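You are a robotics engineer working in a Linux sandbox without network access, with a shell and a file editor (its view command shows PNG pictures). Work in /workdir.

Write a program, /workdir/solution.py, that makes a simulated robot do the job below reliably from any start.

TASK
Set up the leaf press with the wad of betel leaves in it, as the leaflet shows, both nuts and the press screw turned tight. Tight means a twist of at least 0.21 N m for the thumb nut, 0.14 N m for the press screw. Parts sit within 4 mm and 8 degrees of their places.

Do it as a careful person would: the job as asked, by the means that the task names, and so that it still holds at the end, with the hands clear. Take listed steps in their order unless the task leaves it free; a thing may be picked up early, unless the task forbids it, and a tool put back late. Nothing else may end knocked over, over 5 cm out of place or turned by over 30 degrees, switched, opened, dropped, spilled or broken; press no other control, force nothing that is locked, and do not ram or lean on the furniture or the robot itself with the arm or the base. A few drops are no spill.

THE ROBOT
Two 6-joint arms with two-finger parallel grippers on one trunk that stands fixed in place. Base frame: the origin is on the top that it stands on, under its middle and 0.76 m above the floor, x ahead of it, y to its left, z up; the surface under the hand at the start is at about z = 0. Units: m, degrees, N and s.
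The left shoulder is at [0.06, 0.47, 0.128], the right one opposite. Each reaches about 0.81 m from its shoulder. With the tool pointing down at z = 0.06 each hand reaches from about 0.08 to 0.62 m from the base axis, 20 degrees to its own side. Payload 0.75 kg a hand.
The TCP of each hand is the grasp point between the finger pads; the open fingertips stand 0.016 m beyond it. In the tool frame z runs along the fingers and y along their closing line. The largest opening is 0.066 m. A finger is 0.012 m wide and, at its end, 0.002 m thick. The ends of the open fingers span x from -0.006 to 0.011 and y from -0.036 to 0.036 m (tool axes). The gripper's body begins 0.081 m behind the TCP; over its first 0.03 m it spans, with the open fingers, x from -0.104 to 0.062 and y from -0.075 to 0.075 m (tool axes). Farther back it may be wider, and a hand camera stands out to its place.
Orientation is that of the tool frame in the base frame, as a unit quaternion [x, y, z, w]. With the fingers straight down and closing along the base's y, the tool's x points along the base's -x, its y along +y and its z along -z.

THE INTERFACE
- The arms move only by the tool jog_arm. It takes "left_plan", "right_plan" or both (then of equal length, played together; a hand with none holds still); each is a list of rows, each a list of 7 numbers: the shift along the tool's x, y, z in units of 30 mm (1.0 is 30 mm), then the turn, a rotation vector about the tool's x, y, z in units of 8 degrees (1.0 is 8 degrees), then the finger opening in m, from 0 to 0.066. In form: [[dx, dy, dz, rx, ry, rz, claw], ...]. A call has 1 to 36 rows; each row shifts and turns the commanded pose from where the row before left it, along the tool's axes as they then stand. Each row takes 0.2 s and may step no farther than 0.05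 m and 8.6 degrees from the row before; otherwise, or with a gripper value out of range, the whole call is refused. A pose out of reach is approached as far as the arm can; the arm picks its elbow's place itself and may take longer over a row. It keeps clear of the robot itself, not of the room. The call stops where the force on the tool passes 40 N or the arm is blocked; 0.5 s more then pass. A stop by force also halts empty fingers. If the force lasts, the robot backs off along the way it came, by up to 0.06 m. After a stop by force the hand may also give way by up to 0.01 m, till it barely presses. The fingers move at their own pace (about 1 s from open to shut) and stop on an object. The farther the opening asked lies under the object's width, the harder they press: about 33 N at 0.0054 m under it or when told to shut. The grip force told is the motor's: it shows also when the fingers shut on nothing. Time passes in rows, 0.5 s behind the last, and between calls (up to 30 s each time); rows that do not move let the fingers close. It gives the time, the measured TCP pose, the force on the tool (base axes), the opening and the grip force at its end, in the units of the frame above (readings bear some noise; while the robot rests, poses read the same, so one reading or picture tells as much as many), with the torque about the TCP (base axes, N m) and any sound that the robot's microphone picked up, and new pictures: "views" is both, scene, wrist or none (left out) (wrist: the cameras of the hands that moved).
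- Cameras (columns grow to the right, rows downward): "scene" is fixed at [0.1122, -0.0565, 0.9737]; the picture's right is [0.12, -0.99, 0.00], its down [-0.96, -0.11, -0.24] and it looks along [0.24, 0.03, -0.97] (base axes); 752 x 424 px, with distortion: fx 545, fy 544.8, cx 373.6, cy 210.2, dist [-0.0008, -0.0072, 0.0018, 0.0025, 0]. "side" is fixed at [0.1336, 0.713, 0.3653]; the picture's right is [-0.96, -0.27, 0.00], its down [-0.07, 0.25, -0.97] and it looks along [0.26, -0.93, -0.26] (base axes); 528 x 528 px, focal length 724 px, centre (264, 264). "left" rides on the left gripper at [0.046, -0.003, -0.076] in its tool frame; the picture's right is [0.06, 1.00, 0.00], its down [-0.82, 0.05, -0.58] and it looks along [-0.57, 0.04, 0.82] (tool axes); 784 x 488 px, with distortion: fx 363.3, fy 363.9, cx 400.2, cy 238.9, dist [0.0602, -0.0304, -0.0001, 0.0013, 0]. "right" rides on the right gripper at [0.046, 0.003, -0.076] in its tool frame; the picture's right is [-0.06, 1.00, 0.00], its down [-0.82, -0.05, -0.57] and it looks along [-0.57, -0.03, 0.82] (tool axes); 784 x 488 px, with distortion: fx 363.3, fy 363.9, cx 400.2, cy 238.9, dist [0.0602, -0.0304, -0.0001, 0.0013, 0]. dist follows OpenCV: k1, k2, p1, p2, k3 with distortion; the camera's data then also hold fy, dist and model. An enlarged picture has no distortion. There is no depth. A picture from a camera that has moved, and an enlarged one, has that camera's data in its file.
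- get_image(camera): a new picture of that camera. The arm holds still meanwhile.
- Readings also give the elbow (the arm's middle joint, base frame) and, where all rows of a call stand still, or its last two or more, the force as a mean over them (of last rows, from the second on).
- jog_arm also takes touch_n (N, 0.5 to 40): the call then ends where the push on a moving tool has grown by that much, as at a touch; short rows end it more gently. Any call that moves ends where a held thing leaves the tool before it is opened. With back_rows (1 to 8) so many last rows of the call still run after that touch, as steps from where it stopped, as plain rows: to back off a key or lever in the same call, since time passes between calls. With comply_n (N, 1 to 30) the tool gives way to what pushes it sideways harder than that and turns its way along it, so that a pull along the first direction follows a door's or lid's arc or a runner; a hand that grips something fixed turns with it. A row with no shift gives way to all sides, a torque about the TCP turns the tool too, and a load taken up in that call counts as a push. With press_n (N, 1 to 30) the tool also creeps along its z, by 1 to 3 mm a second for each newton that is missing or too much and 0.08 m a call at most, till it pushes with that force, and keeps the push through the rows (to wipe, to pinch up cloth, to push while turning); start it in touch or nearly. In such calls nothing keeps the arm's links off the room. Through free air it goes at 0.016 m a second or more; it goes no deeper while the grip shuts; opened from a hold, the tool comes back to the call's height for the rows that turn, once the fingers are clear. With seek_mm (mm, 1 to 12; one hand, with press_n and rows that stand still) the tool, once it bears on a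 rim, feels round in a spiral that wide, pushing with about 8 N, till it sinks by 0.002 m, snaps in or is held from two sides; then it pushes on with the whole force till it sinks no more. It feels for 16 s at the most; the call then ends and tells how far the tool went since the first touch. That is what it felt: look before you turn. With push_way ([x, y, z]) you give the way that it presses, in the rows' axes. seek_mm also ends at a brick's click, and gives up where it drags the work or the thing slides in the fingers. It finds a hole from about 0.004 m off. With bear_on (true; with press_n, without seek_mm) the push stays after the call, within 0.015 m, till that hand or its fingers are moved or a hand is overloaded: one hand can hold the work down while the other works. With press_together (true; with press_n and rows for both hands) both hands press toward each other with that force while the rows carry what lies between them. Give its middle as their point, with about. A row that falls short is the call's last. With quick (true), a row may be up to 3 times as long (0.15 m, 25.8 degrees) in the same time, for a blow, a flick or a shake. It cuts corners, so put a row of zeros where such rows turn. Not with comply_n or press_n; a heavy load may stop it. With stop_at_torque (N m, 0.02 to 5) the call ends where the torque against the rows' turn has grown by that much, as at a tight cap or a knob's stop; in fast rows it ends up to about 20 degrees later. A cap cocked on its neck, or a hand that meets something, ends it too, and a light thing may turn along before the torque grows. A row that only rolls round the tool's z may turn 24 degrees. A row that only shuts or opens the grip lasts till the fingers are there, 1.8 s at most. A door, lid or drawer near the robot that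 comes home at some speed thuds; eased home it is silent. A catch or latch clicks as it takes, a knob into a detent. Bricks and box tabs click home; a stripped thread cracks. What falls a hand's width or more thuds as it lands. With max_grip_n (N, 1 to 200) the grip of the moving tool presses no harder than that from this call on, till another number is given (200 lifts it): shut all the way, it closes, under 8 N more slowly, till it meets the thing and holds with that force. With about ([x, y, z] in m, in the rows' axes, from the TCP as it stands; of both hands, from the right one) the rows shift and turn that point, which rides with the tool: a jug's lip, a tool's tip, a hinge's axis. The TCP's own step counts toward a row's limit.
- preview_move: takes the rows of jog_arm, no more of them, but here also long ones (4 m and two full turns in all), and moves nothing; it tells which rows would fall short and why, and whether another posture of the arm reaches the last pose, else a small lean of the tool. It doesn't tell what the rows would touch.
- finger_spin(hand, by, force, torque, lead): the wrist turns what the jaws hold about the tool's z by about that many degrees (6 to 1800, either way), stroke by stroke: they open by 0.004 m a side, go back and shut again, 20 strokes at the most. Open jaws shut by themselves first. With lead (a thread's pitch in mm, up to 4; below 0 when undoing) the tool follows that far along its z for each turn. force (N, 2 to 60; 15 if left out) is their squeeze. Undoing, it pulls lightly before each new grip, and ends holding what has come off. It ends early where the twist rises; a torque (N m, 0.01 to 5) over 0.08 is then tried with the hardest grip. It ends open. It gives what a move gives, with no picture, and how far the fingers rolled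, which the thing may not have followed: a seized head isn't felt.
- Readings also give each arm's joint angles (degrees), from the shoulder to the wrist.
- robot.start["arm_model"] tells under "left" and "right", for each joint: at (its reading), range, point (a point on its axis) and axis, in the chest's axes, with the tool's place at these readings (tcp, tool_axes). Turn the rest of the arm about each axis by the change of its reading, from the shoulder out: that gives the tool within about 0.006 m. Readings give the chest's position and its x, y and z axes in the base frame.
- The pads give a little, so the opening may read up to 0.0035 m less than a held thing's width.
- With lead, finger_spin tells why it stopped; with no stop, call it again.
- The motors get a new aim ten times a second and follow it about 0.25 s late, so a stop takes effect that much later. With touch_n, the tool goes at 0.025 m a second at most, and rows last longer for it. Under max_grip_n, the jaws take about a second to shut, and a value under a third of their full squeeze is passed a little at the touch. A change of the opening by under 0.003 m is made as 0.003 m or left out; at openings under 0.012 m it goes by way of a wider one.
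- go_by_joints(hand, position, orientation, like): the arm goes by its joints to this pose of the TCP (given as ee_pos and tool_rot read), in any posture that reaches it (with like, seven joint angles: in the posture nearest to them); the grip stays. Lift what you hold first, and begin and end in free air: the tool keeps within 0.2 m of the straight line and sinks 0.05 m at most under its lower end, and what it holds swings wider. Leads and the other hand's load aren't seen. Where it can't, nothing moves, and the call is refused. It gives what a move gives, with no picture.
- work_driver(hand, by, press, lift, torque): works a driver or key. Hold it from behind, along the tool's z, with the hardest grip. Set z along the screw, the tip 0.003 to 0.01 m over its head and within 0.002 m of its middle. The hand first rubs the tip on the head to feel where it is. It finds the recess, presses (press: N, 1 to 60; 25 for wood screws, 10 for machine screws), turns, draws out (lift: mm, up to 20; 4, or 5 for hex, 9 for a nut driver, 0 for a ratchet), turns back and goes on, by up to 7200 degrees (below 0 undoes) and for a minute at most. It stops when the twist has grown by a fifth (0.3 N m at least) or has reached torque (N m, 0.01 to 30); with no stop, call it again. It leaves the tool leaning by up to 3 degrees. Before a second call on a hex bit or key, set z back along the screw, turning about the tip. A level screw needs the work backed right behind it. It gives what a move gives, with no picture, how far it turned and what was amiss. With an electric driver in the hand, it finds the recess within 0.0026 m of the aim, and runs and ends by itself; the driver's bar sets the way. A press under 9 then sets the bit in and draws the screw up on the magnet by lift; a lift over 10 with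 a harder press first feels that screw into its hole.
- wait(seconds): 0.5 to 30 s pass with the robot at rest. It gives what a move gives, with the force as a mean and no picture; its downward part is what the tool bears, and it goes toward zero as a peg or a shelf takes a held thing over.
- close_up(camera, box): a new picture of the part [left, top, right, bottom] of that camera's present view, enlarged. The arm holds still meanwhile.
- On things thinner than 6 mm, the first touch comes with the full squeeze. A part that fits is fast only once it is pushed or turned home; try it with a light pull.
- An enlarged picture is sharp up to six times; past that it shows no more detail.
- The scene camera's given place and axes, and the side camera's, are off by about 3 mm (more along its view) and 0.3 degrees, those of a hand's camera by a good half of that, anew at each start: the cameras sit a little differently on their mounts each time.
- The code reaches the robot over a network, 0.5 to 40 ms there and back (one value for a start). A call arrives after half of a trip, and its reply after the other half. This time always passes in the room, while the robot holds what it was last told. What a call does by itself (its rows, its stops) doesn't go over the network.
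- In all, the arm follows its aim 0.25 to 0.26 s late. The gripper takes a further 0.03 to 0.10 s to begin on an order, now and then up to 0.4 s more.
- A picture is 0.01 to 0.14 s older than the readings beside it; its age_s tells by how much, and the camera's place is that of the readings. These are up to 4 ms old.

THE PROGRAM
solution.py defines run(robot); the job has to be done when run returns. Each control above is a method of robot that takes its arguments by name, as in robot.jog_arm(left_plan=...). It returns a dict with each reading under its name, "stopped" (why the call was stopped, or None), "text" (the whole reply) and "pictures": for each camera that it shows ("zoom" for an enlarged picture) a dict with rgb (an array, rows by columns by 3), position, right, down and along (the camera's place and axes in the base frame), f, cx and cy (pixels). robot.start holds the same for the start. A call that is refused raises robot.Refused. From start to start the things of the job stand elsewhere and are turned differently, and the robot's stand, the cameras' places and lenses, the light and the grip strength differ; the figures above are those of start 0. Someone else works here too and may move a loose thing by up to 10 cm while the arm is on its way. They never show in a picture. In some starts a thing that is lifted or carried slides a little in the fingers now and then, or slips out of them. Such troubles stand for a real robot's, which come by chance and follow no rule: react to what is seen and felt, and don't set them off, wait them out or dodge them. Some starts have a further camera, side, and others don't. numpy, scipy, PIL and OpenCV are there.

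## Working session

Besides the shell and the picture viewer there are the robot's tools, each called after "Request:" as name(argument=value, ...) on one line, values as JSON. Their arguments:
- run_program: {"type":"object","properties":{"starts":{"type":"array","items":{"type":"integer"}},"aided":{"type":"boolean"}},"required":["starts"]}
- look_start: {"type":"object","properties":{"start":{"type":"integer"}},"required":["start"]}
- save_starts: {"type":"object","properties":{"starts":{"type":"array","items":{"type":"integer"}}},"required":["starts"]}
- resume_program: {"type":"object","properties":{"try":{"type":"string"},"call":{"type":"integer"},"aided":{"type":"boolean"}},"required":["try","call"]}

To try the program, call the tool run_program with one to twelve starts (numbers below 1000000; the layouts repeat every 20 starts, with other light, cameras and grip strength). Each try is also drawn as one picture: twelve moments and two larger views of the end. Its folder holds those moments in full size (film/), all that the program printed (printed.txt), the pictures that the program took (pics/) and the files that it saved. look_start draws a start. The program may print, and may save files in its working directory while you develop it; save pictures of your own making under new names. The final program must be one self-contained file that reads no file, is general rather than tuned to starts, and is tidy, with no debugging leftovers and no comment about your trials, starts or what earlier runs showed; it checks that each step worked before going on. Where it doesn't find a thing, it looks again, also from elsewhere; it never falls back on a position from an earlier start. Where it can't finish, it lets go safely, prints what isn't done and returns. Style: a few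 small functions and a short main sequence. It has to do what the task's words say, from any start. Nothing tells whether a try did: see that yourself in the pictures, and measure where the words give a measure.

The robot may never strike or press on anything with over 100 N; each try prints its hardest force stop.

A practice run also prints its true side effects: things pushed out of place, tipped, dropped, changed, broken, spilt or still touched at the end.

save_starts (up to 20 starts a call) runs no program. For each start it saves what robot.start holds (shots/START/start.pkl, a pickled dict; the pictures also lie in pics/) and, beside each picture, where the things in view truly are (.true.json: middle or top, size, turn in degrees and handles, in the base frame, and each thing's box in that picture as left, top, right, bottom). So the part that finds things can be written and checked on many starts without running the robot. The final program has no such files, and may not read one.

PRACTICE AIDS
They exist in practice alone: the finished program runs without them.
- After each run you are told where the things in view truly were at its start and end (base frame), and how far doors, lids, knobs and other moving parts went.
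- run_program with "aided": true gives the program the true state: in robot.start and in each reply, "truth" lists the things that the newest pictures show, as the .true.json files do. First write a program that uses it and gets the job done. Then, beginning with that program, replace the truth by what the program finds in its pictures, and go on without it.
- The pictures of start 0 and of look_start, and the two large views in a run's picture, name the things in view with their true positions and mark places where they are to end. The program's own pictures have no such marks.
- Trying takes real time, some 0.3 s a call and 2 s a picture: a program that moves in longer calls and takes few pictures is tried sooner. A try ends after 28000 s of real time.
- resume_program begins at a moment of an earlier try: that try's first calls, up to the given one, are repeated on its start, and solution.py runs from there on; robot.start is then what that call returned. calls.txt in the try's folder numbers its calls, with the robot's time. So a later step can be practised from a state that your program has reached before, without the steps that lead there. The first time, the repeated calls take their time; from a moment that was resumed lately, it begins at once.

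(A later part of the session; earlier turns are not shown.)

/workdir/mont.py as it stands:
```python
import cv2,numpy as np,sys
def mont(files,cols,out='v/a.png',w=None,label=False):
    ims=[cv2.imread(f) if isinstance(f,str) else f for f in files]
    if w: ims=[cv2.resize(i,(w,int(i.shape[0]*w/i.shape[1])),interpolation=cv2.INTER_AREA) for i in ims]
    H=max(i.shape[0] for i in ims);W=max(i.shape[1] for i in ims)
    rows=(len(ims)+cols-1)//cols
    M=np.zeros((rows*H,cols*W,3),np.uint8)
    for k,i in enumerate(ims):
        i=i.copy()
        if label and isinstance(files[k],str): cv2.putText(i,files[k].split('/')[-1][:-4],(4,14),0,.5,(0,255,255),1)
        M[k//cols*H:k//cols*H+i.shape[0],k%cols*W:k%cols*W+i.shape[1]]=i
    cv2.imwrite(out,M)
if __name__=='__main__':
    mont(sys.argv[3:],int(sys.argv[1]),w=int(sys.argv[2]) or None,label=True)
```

```bash
cd /workdir && cat src/j_job.py exp/trace.py dev.py; cat rs lg py
```

```text
STROKE = np.radians(142)
WRIST_FRICTION = 0.14
ON_THREAD = np.array([0.002, 0.002, 0.001, 0.01, 0.01, 0.01])


def approach(bench, arm, part, grasp, lift=0.03):
    """Brings the open hand up to the part and makes sure that it is still there. Gives the tool's pose for the grasp."""
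    bench.use(arm)
    spin, was = best_spin(arm, grasp, bench.room(part), part, lift=lift)[1], part.middle
    tool, arm.claw = spun(part.T, spin) @ grasp.T, grasp.opening
    arm.travel(arm.toward(tool, backed(tool, 0.035)), bench.room())
    view, others = arm.look(bench.cloth), bench.around(part)
    T, score, sight = best_fit(part.kind, [part.T], [view], others)
    if score < 0.6 * FOUND[part.kind] or np.linalg.norm(apply(T, part.shape.middle) - was) > 0.005:
        raise Trouble(f"the {part.kind} isn't where it was")
    part.T = refit(part.kind, part.T, part.views + [view], LOOSE, (0.0008, 0.0004, 0.0003), others)[0]
    return spun(part.T, spin) @ grasp.T


def clasp(arm, part, grasp, tool, force=None):
    """Feels its way to this tool pose and shuts the fingers on the part."""
    if arm.ease(tool, way=tool[:3, 2], within=0.0013) > 0.003:
        raise Trouble(f"the fingers don't get round the {part.kind}")
    arm.relax()
    arm.fingers(0, force or GRIPS[part.kind][0])
    if abs(arm.width - grasp.width) > 0.006:
        raise Trouble(f"the fingers missed the {part.kind}")


def pick(bench, part):
    room = bench.room(part)
    part.askew = part.kind == "wad" and np.ptp(room.ground(part.points)) > 0.003
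    arm, grasp, _ = route(bench.arms, room, part)
    clasp(arm, part, grasp, approach(bench, arm, part, grasp))
    arm.held, part.in_hand, part.T = part, inv(arm.tool) @ part.T, None
    bench.check_hand(carried=False)
    arm.go(lifted(arm.tool, 0.05))


def sink(arm, place, down, steer):
    """Lets the held part down into its place. False where it stays on the rim."""
    fall, entry = place.fall(held_grasp(arm)), place.rim - 0.004
    if entry > max(fall, 0.003) and down(entry, steer=steer) > entry + 0.0025:
        return False
    return down(fall or -0.004, steer=steer if fall else steer / 4) < max(fall + 0.0025, 0.55 * place.rim)


def lower(bench, arm, place):
    """Brings the held part over the place, lines it up by the hand's pictures and lowers it till it bears."""
    bench.use(arm)
    part = arm.held
    spin = best_spin(arm, held_grasp(arm), bench.room(), part, place)[1]
    goal = lambda height: lifted(spun(place.T, spin), height) @ inv(part.in_hand)
    down = lambda height, **how: arm.ease(goal(height), point=part.in_hand[:3, 3], **how) + height
    arm.travel(arm.toward(goal(place.rim), goal(place.rim + 0.028)), bench.room())
    for height, within in ((0.012, 1), (0.003, 0.001 if place.host else 0.003)):
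        view = bench.check_hand()
        if place is part.seat and not held_grasp(arm).may_seat:
            raise Trouble(f"the {part.kind} has slid in the fingers")
        for host in dict.fromkeys([bench.frame, place.host]) if place.host else ():
            if not bench.confirm(host, [view]):
                raise Moved(f"the {host.kind} has moved")
        down(place.rim + height, within=within)
    if not sink(arm, place, down, 0.8) and place.host:
        arm.relax()
        arm.seek()
        if not sink(arm, place, down, 0):
            raise Trouble(f"the {part.kind} doesn't go in")


def let_go(arm):
    part = arm.held
    arm.relax()
    arm.held, part.T = None, arm.tool @ part.in_hand
    arm.fingers(arm.width + 0.01)
    arm.go(backed(arm.tool, 0.035))


def put(bench, arm, place):
    part = arm.held
    lower(bench, arm, place)
    let_go(arm)
    part.T = place.T


def wrench(arm, twist):
    """Turns on in small steps till the wrist bears well over this twist. False if the fingers slip or the part turns on."""
    start = arm.tool
    for _ in range(14):
        arm.roll(np.radians(2), rest=2)
        if arm.twist > 1.25 * twist + WRIST_FRICTION:
            return True
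        if np.linalg.norm(gap(arm.tool, start)[:3]) > 0.003:
            break
    return False


def turning_hold(bench, part):
    """The arm and the grasp from above that suit best to turn the part."""
    room = bench.room(part)
    holds = [(arm, grasp) for grasp in grasps(part.kind) if grasp.lean < 10 for arm in bench.arms]
    efforts = [best_spin(arm, grasp, room, part, lift=0)[0] + grasp.cost for arm, grasp in holds]
    if min(efforts) == np.inf:
        raise Trouble(f"no hand can turn the {part.kind}")
    return holds[np.argmin(efforts)]


def tighten(bench, part):
    """Runs a nut or the screw down its thread with the wrist's axis on its own, stroke by stroke.
    Where it meets resistance, takes it deep between the pads with the hardest grip, and pulls it tight."""
    (arm, grasp), (_, pitch, twist) = turning_hold(bench, part), THREADS[part.kind]
    axis, start = approach(bench, arm, part, grasp, lift=0) @ pose(p=(PADS, 0, 0)), part.middle

    def grip(angle, offset, force=None):
        arm.roll(angle - arm.q[5], rest=1)
        part.T = best_fit(part.kind, [part.T], [arm.look(bench.cloth)], bench.around(part), ON_THREAD)[0]
        tool = spun(pose(axis[:3, :3], axis[:3, 3] + part.middle - start), angle - arm.true.solve(axis)[5])
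        clasp(arm, part, grasp, tool @ pose(p=offset), force)

    def release():
        arm.relax()
        arm.fingers(grasp.opening)

    for _ in range(14):
        grip(-STROKE, (-0.0005, 0, 0))
        stopped = arm.roll(2 * STROKE, pace=8, may_stop=True, stop_at_torque=0.1)
        part.T = lifted(part.T, -pitch * (arm.q[5] + STROKE) / (2 * np.pi))
        release()
        if stopped:
            grip(arm.q[5] - np.radians(15), (-PADS, 0, 0.002), 200)
            tight = wrench(arm, twist)
            release()
            if tight:
                return arm.go(backed(arm.tool, 0.035))
    raise Trouble(f"the {part.kind} doesn't come tight")


def sits(bench, part):
    """Looks whether the part is where it belongs in the end."""
    home = lambda: lifted(part.seat.T, -THREADS.get(part.kind, [0])[0])
    views = [bench.busy.look(bench.cloth)] + bench.look_round(apply(home(), 2 * part.shape.middle), 0.2, 1)
    if not bench.confirm(bench.frame, views):
        raise Moved("the frame has moved")
    T, score, _ = best_fit(part.kind, [home()], views, bench.around(part))
    part.seated = score > 0.7 * FOUND[part.kind] and np.linalg.norm(gap(T, home())[:3]) < 0.004 and T[2, 2] > np.cos(0.12)
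    part.T = home() if part.seated else part.T
    return part.seated


def move(bench, part):
    """One move of the part toward its seat."""
    if not any(arm.held for arm in bench.arms):
        bench.find(part)
        off = gap(part.T, part.seat.T)
        there = np.linalg.norm(off[:2]) < 0.006 and part.T[2, 2] > 0.95 and -0.025 < off[2] < 0.012
        if there and part.kind in THREADS:
            tighten(bench, part)
        if there and (sits(bench, part) or part.kind in THREADS):
            return
        pick(bench, part)
    arm, _, place = route(bench.arms, bench.room(), part)
    put(bench, arm, place)
    if place is part.seat and part.kind not in THREADS:
        sits(bench, part)


def back_off(bench):
    """Gets the busy hand clear of whatever it is at, with empty fingers opened."""
    arm = bench.busy
    if arm:
        arm.relax()
        if not arm.held:
            arm.fingers(max(arm.claw, arm.width + 0.01))
        arm.go(lifted(arm.tool, 0.05) if arm.held else backed(arm.tool, 0.05))


def mount(bench, part):
    """Brings the part to its seat, and tries again where a move doesn't work."""
    troubles, last = [], None
    for _ in range(16):
        try:
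            if last:
                back_off(bench)
            if isinstance(last, Moved):
                bench.survey()
            last = None
            move(bench, part)
        except Trouble as trouble:
            last = trouble
            troubles.append(str(trouble))
            if troubles.count(str(trouble)) == 4:
                raise
            print(f"Trying again: {trouble}.")
        if part.seated:
            return
    raise Trouble(f"the {part.kind} can't be brought to its seat")


def withdraw(bench):
    """Sets down what is held and parks the hands."""
    back_off(bench)
    for arm in bench.arms:
        if arm.held:
            room, grasp = bench.room(), held_grasp(arm)
            put(bench, arm, min(stands(room, arm.held.kind), key=lambda place: best_spin(arm, grasp, room, arm.held, place)[0]))
    bench.use(None)


def steps(bench):
    """The parts in the leaflet's order, each with its seat. A nut's and the screw's is the start of the thread."""
    crossbar, basket, beaker, piston, wad, screw, nut, other_nut = bench.parts
    beaker.seat = Place(pose(p=(0, 0, 0.016)), bench.frame, rim=0.005)
    basket.seat = Place(pose(p=(0, 0, 0.0225)), beaker, rim=0.03)
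    wad.seat = Place(pose(p=(0, 0, 0.002)), basket, rim=0.047, floor=0.049)
    piston.seat = Place(pose(p=(0, 0, 0.0197)), basket, rim=0.029)
    crossbar.seat = Place(pose(p=(0, 0, 0.117)), bench.frame, rim=0.026)
    nut.seat = Place(pose(p=(-0.062, 0, 0.134)), bench.frame, rim=0.009)
    other_nut.seat = Place(pose(p=(0.062, 0, 0.134)), bench.frame, rim=0.009)
    screw.seat = Place(pose(), crossbar, rim=0.014)
    return [beaker, basket, wad, piston, crossbar, nut, other_nut, screw]


def run(robot):
    bench = Bench(robot)
    parts = steps(bench)
    try:
        bench.begin()
        for part in parts:
            mount(bench, part)
    except Trouble as trouble:
        print(f"Stopped: {trouble}. Not done: " + ", ".join(part.kind for part in parts if not part.seated))
    for _ in range(3):
        try:
            return withdraw(bench)
        except Trouble as trouble:
            print(f"The hands aren't parked yet: {trouble}.")
import pickle,time,sys,os,traceback
LOG=open('log.txt','w'); KEEP=[]; S=dict(calls=0,truth=[],bench=None,part=None,ease=None,t0=time.process_time())
np.set_printoptions(suppress=True,precision=1,linewidth=200,floatmode='fixed',sign=' ')
NAMES={'leaf press frame':'frame','juice beaker':'beaker','strainer basket':'basket','betel leaf wad':'wad','piston':'piston','crossbar':'crossbar','thumb nut':'nut','press screw':'screw','strainer board':'blue board','crossbar board':'teal board'}
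def log(*a): print(f"{S['calls']:3d}",*a,file=LOG,flush=True)
def v3(v): return '['+' '.join(f'{x:.1f}' for x in v)+']'
def fmt(T): return 'None' if T is None else f"{v3(T[:3,3]*1000)} t{np.degrees(np.arccos(np.clip(T[2,2],-1,1))):.0f} y{np.degrees(np.arctan2(T[1,0],T[0,0])):.0f}"
def fg(d): return v3(d[:3]*1000)+v3(np.degrees(d[3:]))
def truths(*only): return '; '.join(f"{NAMES[t['name']]} {[round(v*1000) for v in t['centre']]} y{t['yaw']:.0f} t{t.get('tilt',0):.0f}" for t in S['truth'] if NAMES.get(t['name']) in only)
class Proxy:
    def __init__(s,r): s.r=r; s.start=r.start; s.Refused=r.Refused
    def __getattr__(s,name):
        def call(**k):
            if S['calls']>S.get('cap',1100) or S.get('prints',0)>S.get('pcap',6): raise SystemError('dev cap')
            r=getattr(s.r,name)(**k); S['calls']+=1; S['clock']=r.get('clock',S.get('clock',0))
            if r.get('truth') and r.get('pictures'): S['truth']=r['truth']
            extra={a:b for a,b in r.items() if b and a not in('text','pictures','truth','clock') and not a.startswith(('left_','right_','chest')) and 'joints allow' not in a and not a.startswith('stopped in')}
            if name=='finger_spin' and not S.get('spun'): S['spun']=1; log(r['text'][-700:])
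            if extra: log('   !',name,{a:b for a,b in k.items() if 'plan' not in a},extra)
            return r
        return call
def wrap(owner,name,after=None,before=None):
    f=owner[name] if isinstance(owner,dict) else getattr(owner,name)
    def g(*a,**k):
        caller=sys._getframe(1).f_code.co_name
        if caller=='<genexpr>': caller=sys._getframe(2).f_code.co_name
        m=before(*a,**k) if before else None
        r=f(*a,**k)
        if after: after(r,m,caller,*a,**k)
        return r
    if isinstance(owner,dict): owner[name]=g
    else: setattr(owner,name,g)
G=globals()
def after_look(v,b,c,arm,cloth):
    B=S['bench']; log('  look',arm.side[0],c,'learnt' if S.get('learnt') else 'NOT learnt',fg(gap(arm.tool,b)),'|',truths(S['part'].kind if S['part'] else '',*(['frame'] if c in('sits','grip') and S['part'].kind in THREADS else [])))
    KEEP.append(dict(call=S['calls'],side=arm.side,T=v.T,white=v.white,eye=arm.eye,width=arm.width,things=[(t.kind,t.T) for t in B.known()],held=arm.held and (arm.held.kind,arm.held.in_hand),truth=S['truth']))
wrap(Arm,'look',after_look,lambda arm,c:arm.tool)
wrap(Arm,'learn',lambda r,*a:S.update(learnt=r))
FITS=[]
def after_fit(r,m,c,kind,tries,views,*a,**k):
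    if c in('search','inspect'): FITS.append((r[1],fmt(r[0]))); return
    if c=='confirm' and (r[1]>.25 and np.linalg.norm(gap(r[0],tries[0])[:3])<.001 or r[2]<.3): return
    if c=='check_hand' and len(tries)>1 and np.linalg.norm(gap(r[0],tries[0])[:3])<.0015 and r[1]>.3: return
    log('   fit',c,kind,f'{r[1]:.2f}/{r[2]:.2f}',fg(gap(r[0],tries[0])),'loose'*(len(tries)>1))
def fits():
    best=sorted(FITS,reverse=True); FITS.clear(); return ' '.join(f'{s:.2f}' for s,_ in best[:4])+(' best '+best[0][1] if best else '')
wrap(Bench,'search',lambda r,m,c,B,t,*a,**k:(log('   search',c,t.kind,fits(),'-> None'*(r is None)),FITS.extend(m)),lambda *a,**k:(FITS[:],FITS.clear())[0])
wrap(G,'best_fit',after_fit)
def lean(T): return f"lean {np.degrees(np.arctan2(-T[0,2]*0+np.hypot(T[0,2],T[1,2]),-T[2,2])):.0f} h{apply(T,UP*TIPS)[2]*1000:.0f}"
wrap(G,'route',lambda r,m,c,arms,room,th:log(' route',th.kind,r[0].side,lean(r[1].T),'SEAT' if r[2] is th.seat else 'stand '+fmt(r[2].T),f'{time.process_time()-m:.1f}s'),lambda *a:time.process_time())
def ease_before(arm,goal,way=-UP,point=(0,0,.02),**k): S['ease']=(goal,point,way,[]); return S['calls']
def ease_after(r,m,c,arm,goal,way=-UP,point=(0,0,.02),**k):
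    steps=S['ease'][3]; S['ease']=None
    log('  ease',f'left {r*1000:.1f}',fg(gap(goal@pose(p=point),arm.tool@pose(p=point))),' '.join(steps))
wrap(Arm,'ease',ease_after,ease_before)
def play_after(r,m,c,arm,rows,**k):
    if S['ease']:
        goal,point,way,steps=S['ease']; d=gap(goal@pose(p=point),arm.tool@pose(p=point))[:3]; l=d@way
        steps.append(f'{l*1000:.1f}/{np.linalg.norm(d-l*way)*1000:.1f}/{arm.force[2]:.0f}')
wrap(Arm,'play',play_after)
wrap(Arm,'travel',lambda r,m,c,arm,goal,room:log('  travel',arm.side[0],c,v3(goal[:3,3]*1000),f'tilt {np.degrees(np.arccos(-goal[2,2])):.0f} miss',fg(gap(goal,arm.tool))))
wrap(Arm,'fingers',lambda r,m,c,arm,o,f=None:log('  fingers',c,f'{o*1000:.0f} -> {arm.width*1000:.1f}',arm.reply[arm.side+'_finger_force'],fg(gap(arm.tool,m))),lambda arm,*a:arm.tool)
wrap(Arm,'seek',lambda r,m,c,arm:log('  seek moved',fg(gap(arm.tool,m))),lambda arm:arm.tool)
wrap(Bench,'inspect',lambda r,m,c,B,p:log(' inspect',p.kind,fits(),'lost:',[q.kind for q in B.parts if q.T is None]))
wrap(Bench,'survey',lambda r,m,c,B:log(' survey',c,truths(*NAMES.values())))
wrap(Arm,'roll',lambda r,m,c,arm,a,**k:log('  roll',c,f'{np.degrees(a):.0f} J6 {np.degrees(arm.q[5]):.1f} twist {arm.twist:.2f} w{arm.width*1000:.1f} F',v3(arm.force),v3((arm.tool-m)[:3,3]*1000),'STOP'*r),lambda arm,*a,**k:arm.tool)
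wrap(G,'sits',lambda r,m,c,B,p:log(' sits',p.kind,r))
class Pick(pickle.Pickler):
    def persistent_id(s,o):
        if isinstance(o,Proxy): return 'robot'
        if isinstance(o,type) and G.get(o.__name__) is o and o.__name__!='Rotation': return 'class:'+o.__name__
        if isinstance(o,Shape): return 'shape:'+[k for k,v in SHAPES.items() if v is o][0]
        if isinstance(o,Cloth) and not getattr(s,'all',0): return 'cloth'
        if isinstance(o,View): o.slopes=o.greens=None
def thaw(path,robot,cloth=None):
    class Un(pickle.Unpickler):
        def persistent_load(s,i): return robot if i=='robot' else cloth if i=='cloth' else G[i[6:]] if i.startswith('class') else SHAPES[i[6:]]
    return Un(open(path,'rb')).load()
def checkpoint(B):
    if not os.path.exists('cloth.pkl'):
        p=Pick(open('cloth.pkl','wb')); p.all=1; p.dump((B.cloth,B.scene))
    C=copy.copy(B); C.scene=C.before=None
    for a in B.arms: a.reply=None
    for t in B.parts:
        if t.seated: t.views=[]
    Pick(open(f"ck{S['calls']}.pkl",'wb')).dump(C)
def mount_before(B,p):
    S['part']=p; checkpoint(B); log('=== MOUNT',p.kind,f"t {S.get('clock',0):.0f}",f"cpu {time.process_time()-S['t0']:.0f}s")
wrap(G,'mount',None,mount_before)
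wrap(G,'tighten',None,lambda B,p:(checkpoint(B),log('=== TIGHTEN',p.kind)))
_print=print
def print(*a,**k):
    if 'file' not in k: log('PRINT',*a); S['prints']=S.get('prints',0)+1
    _print(*a,**k)
RESUME=None
_run=run; _init=Bench.__init__; _begin=Bench.begin; _steps=steps
def run(robot):
    robot=Proxy(robot)
    def init(B,r):
        S['bench']=B
        if not RESUME: return _init(B,r)
        cloth,scene=thaw(f'/workdir/runs/{RESUME[0]}/cloth.pkl',r)
        B.__dict__.update(thaw(f'/workdir/runs/{RESUME[0]}/ck{RESUME[1]}.pkl',r,cloth).__dict__); B.scene=scene; S['calls']=RESUME[1]
        Bench.begin=lambda B:None
        G['steps']=lambda B:[p for p in _steps(B) if not p.seated]
    Bench.__init__=init
    try: _run(robot)
    except SystemError: log('DEV CAP'); _print('dev cap')
    except Exception:
        log(traceback.format_exc()); raise
    finally: pickle.dump(KEEP,open('keep.pkl','wb')); log('END',f"cpu {time.process_time()-S['t0']:.0f}s mem",__import__('resource').getrusage(0).ru_maxrss//1024)
import sys,pickle,json,glob,time,os
for f in sorted(glob.glob('/workdir/src/[a-y]_*.py')): exec(compile(open(f).read(),f,'exec'))
from mont import mont
np.set_printoptions(suppress=True,precision=2,linewidth=200,floatmode='fixed',sign=' ')
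def draw(v,items,z=2,crop=False,txt=None):
    im=cv2.resize(v.rgb[:,:,::-1],None,fx=z,fy=z,interpolation=cv2.INTER_CUBIC)
    for sh,T in items:
        P,_=sh.edges(apply(inv(T),v.T[:3,3]),max(.0012,5/z*np.linalg.norm(T[:3,3]-v.T[:3,3])/v.K[0,0]))
        uv=(v.project(apply(T,P))+.5)*z-.5
        for p in np.round(uv).astype(int):
            if 0<=p[0]<im.shape[1]-1 and 0<=p[1]<im.shape[0]-1: im[p[1]:p[1]+2,p[0]:p[0]+2]=(255,0,255)
    if crop:
        c=(uv.min(0)+uv.max(0))/2; h=int((uv.max(0)-uv.min(0)).max()*.58)+4
        im=cv2.getRectSubPix(im,(2*h,2*h),(float(int(c[0])+.5),float(int(c[1])+.5)))
        im=cv2.resize(im,(crop,crop),interpolation=cv2.INTER_AREA)
    if txt: cv2.putText(im,txt,(3,14),0,.45,(0,255,255),1)
    return im
def Rz(a): return rot([0,0,np.radians(a)])
def load(path):
    def un(o):
        if isinstance(o,(tuple,list)) and len(o)==2 and isinstance(o[0],str) and o[0]=='view':
            v=View.__new__(View); v.slopes=v.greens=None; v.__dict__.update(o[1]); v.white=getattr(v,'white',None) if hasattr(v,'white') else grey_of(v.rgb); return v
        if isinstance(o,(list,tuple)): return [un(x) for x in o]
        if isinstance(o,dict): return {k:un(v) for k,v in o.items()}
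        return o
    return un(pickle.load(open(path,'rb')))
def looks(run):
    """(keep entry, View) for each hand look of a traced run"""
    K=pickle.load(open(f'/workdir/runs/{run}/keep.pkl','rb'))
    fs=[f for f in sorted(glob.glob(f'/workdir/runs/{run}/pics/*.json'),key=lambda f:int(os.path.basename(f).split('_')[0])) if f.endswith(('left.json','right.json')) and not os.path.basename(f).startswith('000')]
    fs=fs[-len(K):] if len(fs)>len(K) else fs
    for k,f in zip(K,fs):
        def get(k=k,f=f):
            pic=json.load(open(f)); pic['rgb']=cv2.imread(f[:-4]+'png')[:,:,::-1]
            v=View(pic,k['white']); fi=Fingers(k['width'])
            for piece in fi.both(Fingers.WEDGE)+fi.both(Fingers.ROOT): v.cover(piece,3,k['eye'])
            v.T=k['T']; return v
        yield k,get
NAMES={'leaf press frame':'frame','juice beaker':'beaker','strainer basket':'basket','betel leaf wad':'wad','piston':'piston','crossbar':'crossbar','thumb nut':'nut','press screw':'screw','strainer board':'blue board','crossbar board':'teal board'}
def pic(f):
    p=json.load(open(f[:-4]+'.json' if f.endswith('.png') else f)); p['rgb']=cv2.imread(f.rsplit('.',1)[0]+'.png')[:,:,::-1]; return p
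def surveys(run):
    """list of [whole, zooms...] per survey"""
    fs=sorted(glob.glob(f'/workdir/runs/{run}/pics/*.json'),key=lambda f:int(os.path.basename(f).split('_')[0])); out=[]; white=None
    for f in fs:
        b=os.path.basename(f)
        if b.startswith('000') or 'true' in b: continue
        if b.endswith('scene.json'): out.append([f])
        elif b.endswith('zoom.json'): out[-1].append(f)
    return out
def views_of(fs,white=None):
    w=View(pic(fs[0]),white); return [w]+[View(pic(f),w.white) for f in fs[1:]]
def fake_bench(views):
    B=Bench.__new__(Bench); B.arms=[]; B.boards=[Thing("blue board"),Thing("teal board")]; B.frame=Thing('frame')
    B.parts=[Thing(k) for k in ("crossbar","basket","beaker","piston","wad","screw","nut","nut")]; B.scene=views
    for b in B.boards: b.T=find_board(b.kind,views[1:] or views)
    B.frame.T=B.search(B.frame,views); return B
def truth0(start): return json.load(open(f'/workdir/shots/{start%20}/pics/000_scene.true.json'))['things']
def fmt(T): return 'None' if T is None else f"{np.round(T[:3,3]*1000,1)} t{np.degrees(np.arccos(np.clip(T[2,2],-1,1))):.0f}"
#!/bin/bash
# usage: rs run call   (build for resume)
cd /workdir; echo "RESUME=('$1',$2)" > /tmp/resume.py; ./build.sh exp/trace.py /tmp/resume.py
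#!/bin/bash
# usage: lg run from to
grep -v "! jog_arm {[^}]*} {\"[a-z]* joints allow a turn about the tool's z of\": \[[-0-9., ]*\]}$" /workdir/runs/$1/log.txt | awk -v a=${2:-0} -v b=${3:-99999} '$1+0>=a && $1+0<=b' | grep -v "${SKIP:-zzzz}" | sed "s/\"[a-z]* joints allow a turn about the tool's z of\": \[[-0-9., ]*\]//" | cut -c1-${W:-230}
#!/bin/bash
cd /workdir; PYTHONPATH=/workdir:$PYTHONPATH exec python3 "$@"
```

```bash
cd /workdir && cat t_stud.py t_plan.py t_stat.py t_hist.py; nproc; free -g; ls runs; ls shots
```

```text
from dev import *
class Detail:
    lobed=np.inf
    def __init__(s,shape,c,r): s.shape,s.middle,s.r=shape,c,r
    def edges(s,eye,sp):
        P,t=s.shape.edges(eye,sp/2); k=np.linalg.norm(P-s.middle,axis=1)<s.r; return P[k],t[k]
ims=[]; E=[]
for run in ['025_start%d'%i for i in (20,22,26,33)]+['023_start%d'%i for i in (21,23,24,25,27,28)]:
    for k,get in looks(run):
        if not k['held'] or k['held'][0]!='nut': continue
        tool=k['T']@inv(k['eye']); N=tool@k['held'][1]
        if N[2,3]<.14: continue
        F=[T for a,T in k['things'] if a=='frame'][0]; sx=np.sign(apply(inv(F),N[:3,3])[0]); c=np.array([.062*sx,0,.135])
        if np.linalg.norm((apply(F,c)-N[:3,3])[:2])>.01: continue
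        v=get(); others=[(SHAPES[a],T) for a,T in k['things'] if a in('crossbar','nut')]+[(SHAPES['nut'],N)]
        F1,s1,g1=best_fit('frame',[F],[v],others,ON_TABLE)
        F2,s2,g2=fit(Detail(SHAPES['frame'],c,.012),F1,[v],np.array([.003,.003,1e-4,1e-4,1e-4,1e-4]),(.001,.0005,.0003,.0002),others)
        tn=min([np.array(t['centre']) for t in k['truth'] if t['name']=='thumb nut'],key=lambda p:np.linalg.norm(p-N[:3,3]))
        tf=[t for t in k['truth'] if t['name']=='leaf press frame']
        if not tf: continue
        a=np.radians(tf[0]['yaw']); st=min([np.array(tf[0]['centre'][:2])+s*.062*np.array([np.cos(a),np.sin(a)]) for s in(1,-1)],key=lambda p:np.linalg.norm(p-tn[:2]))
        m=apply(N,UP*.007)[:2]; true=tn[:2]-st
        e1,e2=((m-apply(X,c)[:2]-true)*1000 for X in(F1,F2))
        E.append((np.linalg.norm(e1),np.linalg.norm(e2),s2,g2))
        print(run,k['call'],f'h{N[2,3]*1000-143:.0f} lean{np.degrees(np.arccos(-tool[2,2])):.0f} glob {s1:.2f}/{g1:.2f}',e1.round(1),f'loc {s2:.2f}/{g2:.2f}',e2.round(1))
        if run in('025_start33','023_start23','025_start20'):
            im=draw(v,[(Detail(SHAPES['frame'],c,.012),F1)],z=3); p=(v.project(apply(F1,c))*3).astype(int)
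            ims.append(cv2.getRectSubPix(im,(400,400),(float(p[0]),float(p[1]+60))))
print(np.sqrt((np.array(E)**2).mean(0)))
mont(ims[:12],4)
from t_why import *
for name,views,truth in scenes():
    B,parts=setup(name,views); print(name)
    for p in parts:
        if p.T is None: print('  ',p.kind,'not found'); p.T=p.seat.T; continue
        p.T=lifted(p.T,.003)
    for p in parts:
        t0=time.time(); out=[]
        try:
            for i in range(4):
                arm,g,pl=route(B.arms,B.room(p),p)
                room=B.room(p)
                out.append(f"{arm.side[0]} l{np.degrees(np.arccos(-g.T[2,2])):.0f} c{g.cost:.1f} {best_spin(arm,g,room,p)[0]:.1f}+{best_spin(arm,g,room,p,pl)[0]:.1f} "+('SEAT' if pl is p.seat else str((pl.T[:2,3]*1000).round().astype(int))+f't{np.degrees(np.arccos(pl.T[2,2])):.0f}'))
                p.T=pl.T
                if pl is p.seat: break
        except Trouble as e: out.append(str(e))
        p.T=p.seat.T; p.seated=True
        if len(out)>1 or 'no way' in out[0] or p.kind in('crossbar','screw','nut'): print('  ',p.kind,' | '.join(out),round(time.time()-t0,1))
import re,sys,glob,numpy as np,collections
runs=[r for p in sys.argv[1:] for r in sorted(glob.glob(f'/workdir/runs/{p}*/log.txt'))]
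F=[];CH=collections.defaultdict(list);INS=collections.defaultdict(list);SIT=collections.defaultdict(list);LAST=collections.defaultdict(list)
for r in runs:
    kind=None; ease=None; truth=None
    for l in open(r):
        m=re.search(r'=== MOUNT (\w+)',l)
        if m: kind=m[1]
        if ' ease ' in l:
            ease=l; st=re.findall(r'(-?[\d.]+)/([\d.]+)/(-?\d+)',l); F+=[int(c) for a,b,c in st if float(a)>9]
        m=re.search(r'fit check_hand (\w+) ([\d.]+)/([\d.]+)',l)
        if m and 'loose' not in l: CH[m[1]].append(float(m[2]))
        if 'fingers let_go' in l: LAST[kind].append(re.search(r'left (\S+) \[(\S+ \S+)',ease).groups())
        if ' look ' in l: truth=[list(map(int,t)) for t in re.findall(kind+r' \[(-?\d+), (-?\d+), (-?\d+)\]',l)]
        m=re.search(r'inspect (\w+) ([\d.]+).* best \[(\S+) (\S+) (\S+)\]',l)
        if m and 'search' not in l and truth:
            p=np.array([float(x) for x in m.groups()[2:]]); d=min(np.linalg.norm(p-t) for t in truth)
            INS[m[1],bool(d<(42 if m[1] in('screw','beaker','basket','piston') else 20))].append(float(m[2]))
        m=re.search(r'fit sits (\w+) ([\d.]+)/',l)
        if m: SIT[m[1]].append(float(m[2]))
q=lambda v:f'n{len(v)} '+' '.join(f'{x:.2f}' for x in np.percentile(v,[0,5,50,95,100]))
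print('free force',sorted(collections.Counter(F).items()))
for k,v in CH.items(): print('hand',k,q(v))
for k,v in sorted(INS.items()): print('inspect',k,q(v))
for k,v in SIT.items(): print('sits',k,q(v))
for k in('beaker','basket','piston'): print(k,' | '.join(a+': '+b for a,b in LAST[k]))
from dev import *
run=sys.argv[1]; last={}
for k in pickle.load(open(f'runs/{run}/keep.pkl','rb')):
    seen={}
    for t in k['truth']:
        n=NAMES.get(t['name'],t['name'])
        if len(sys.argv)>2 and not any(a in n for a in sys.argv[2:]): continue
        c=np.array(t['centre']); L=last.setdefault(n,[])
        if not any(np.linalg.norm(c-o)<.004 for o in L):
            L.append(c); print(k['call'],n,[round(x*1000) for x in c],'y',t.get('yaw'),'t',t.get('tilt'))
2
               total        used        free      shared  buff/cache   available
Mem:               3           0           3           0           0           3
Swap:              0           0           0
002_start3
003_start0
003_start8
004_start0
005_start0
006_start20
006_start21
006_start22
006_start23
006_start24
006_start25
006_start26
006_start27
006_start28
006_start29
007_start23
008_start23
009_start23
010_start3
011_start3
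012_start3
013_start23
014_start23
015_start23
016_start23
016_start24
016_start25
017_start25
018_start21
018_start24
018_start25
019_start21
020_start21
021_start21
022_start21
023_start21
023_start23
023_start24
023_start25
023_start27
023_start28
024_start25
025_start20
025_start22
025_start26
025_start33
025_start36
025_start37
0
1
10
11
12
13
14
15
16
17
18
19
2
3
4
5
6
7
8
9
```

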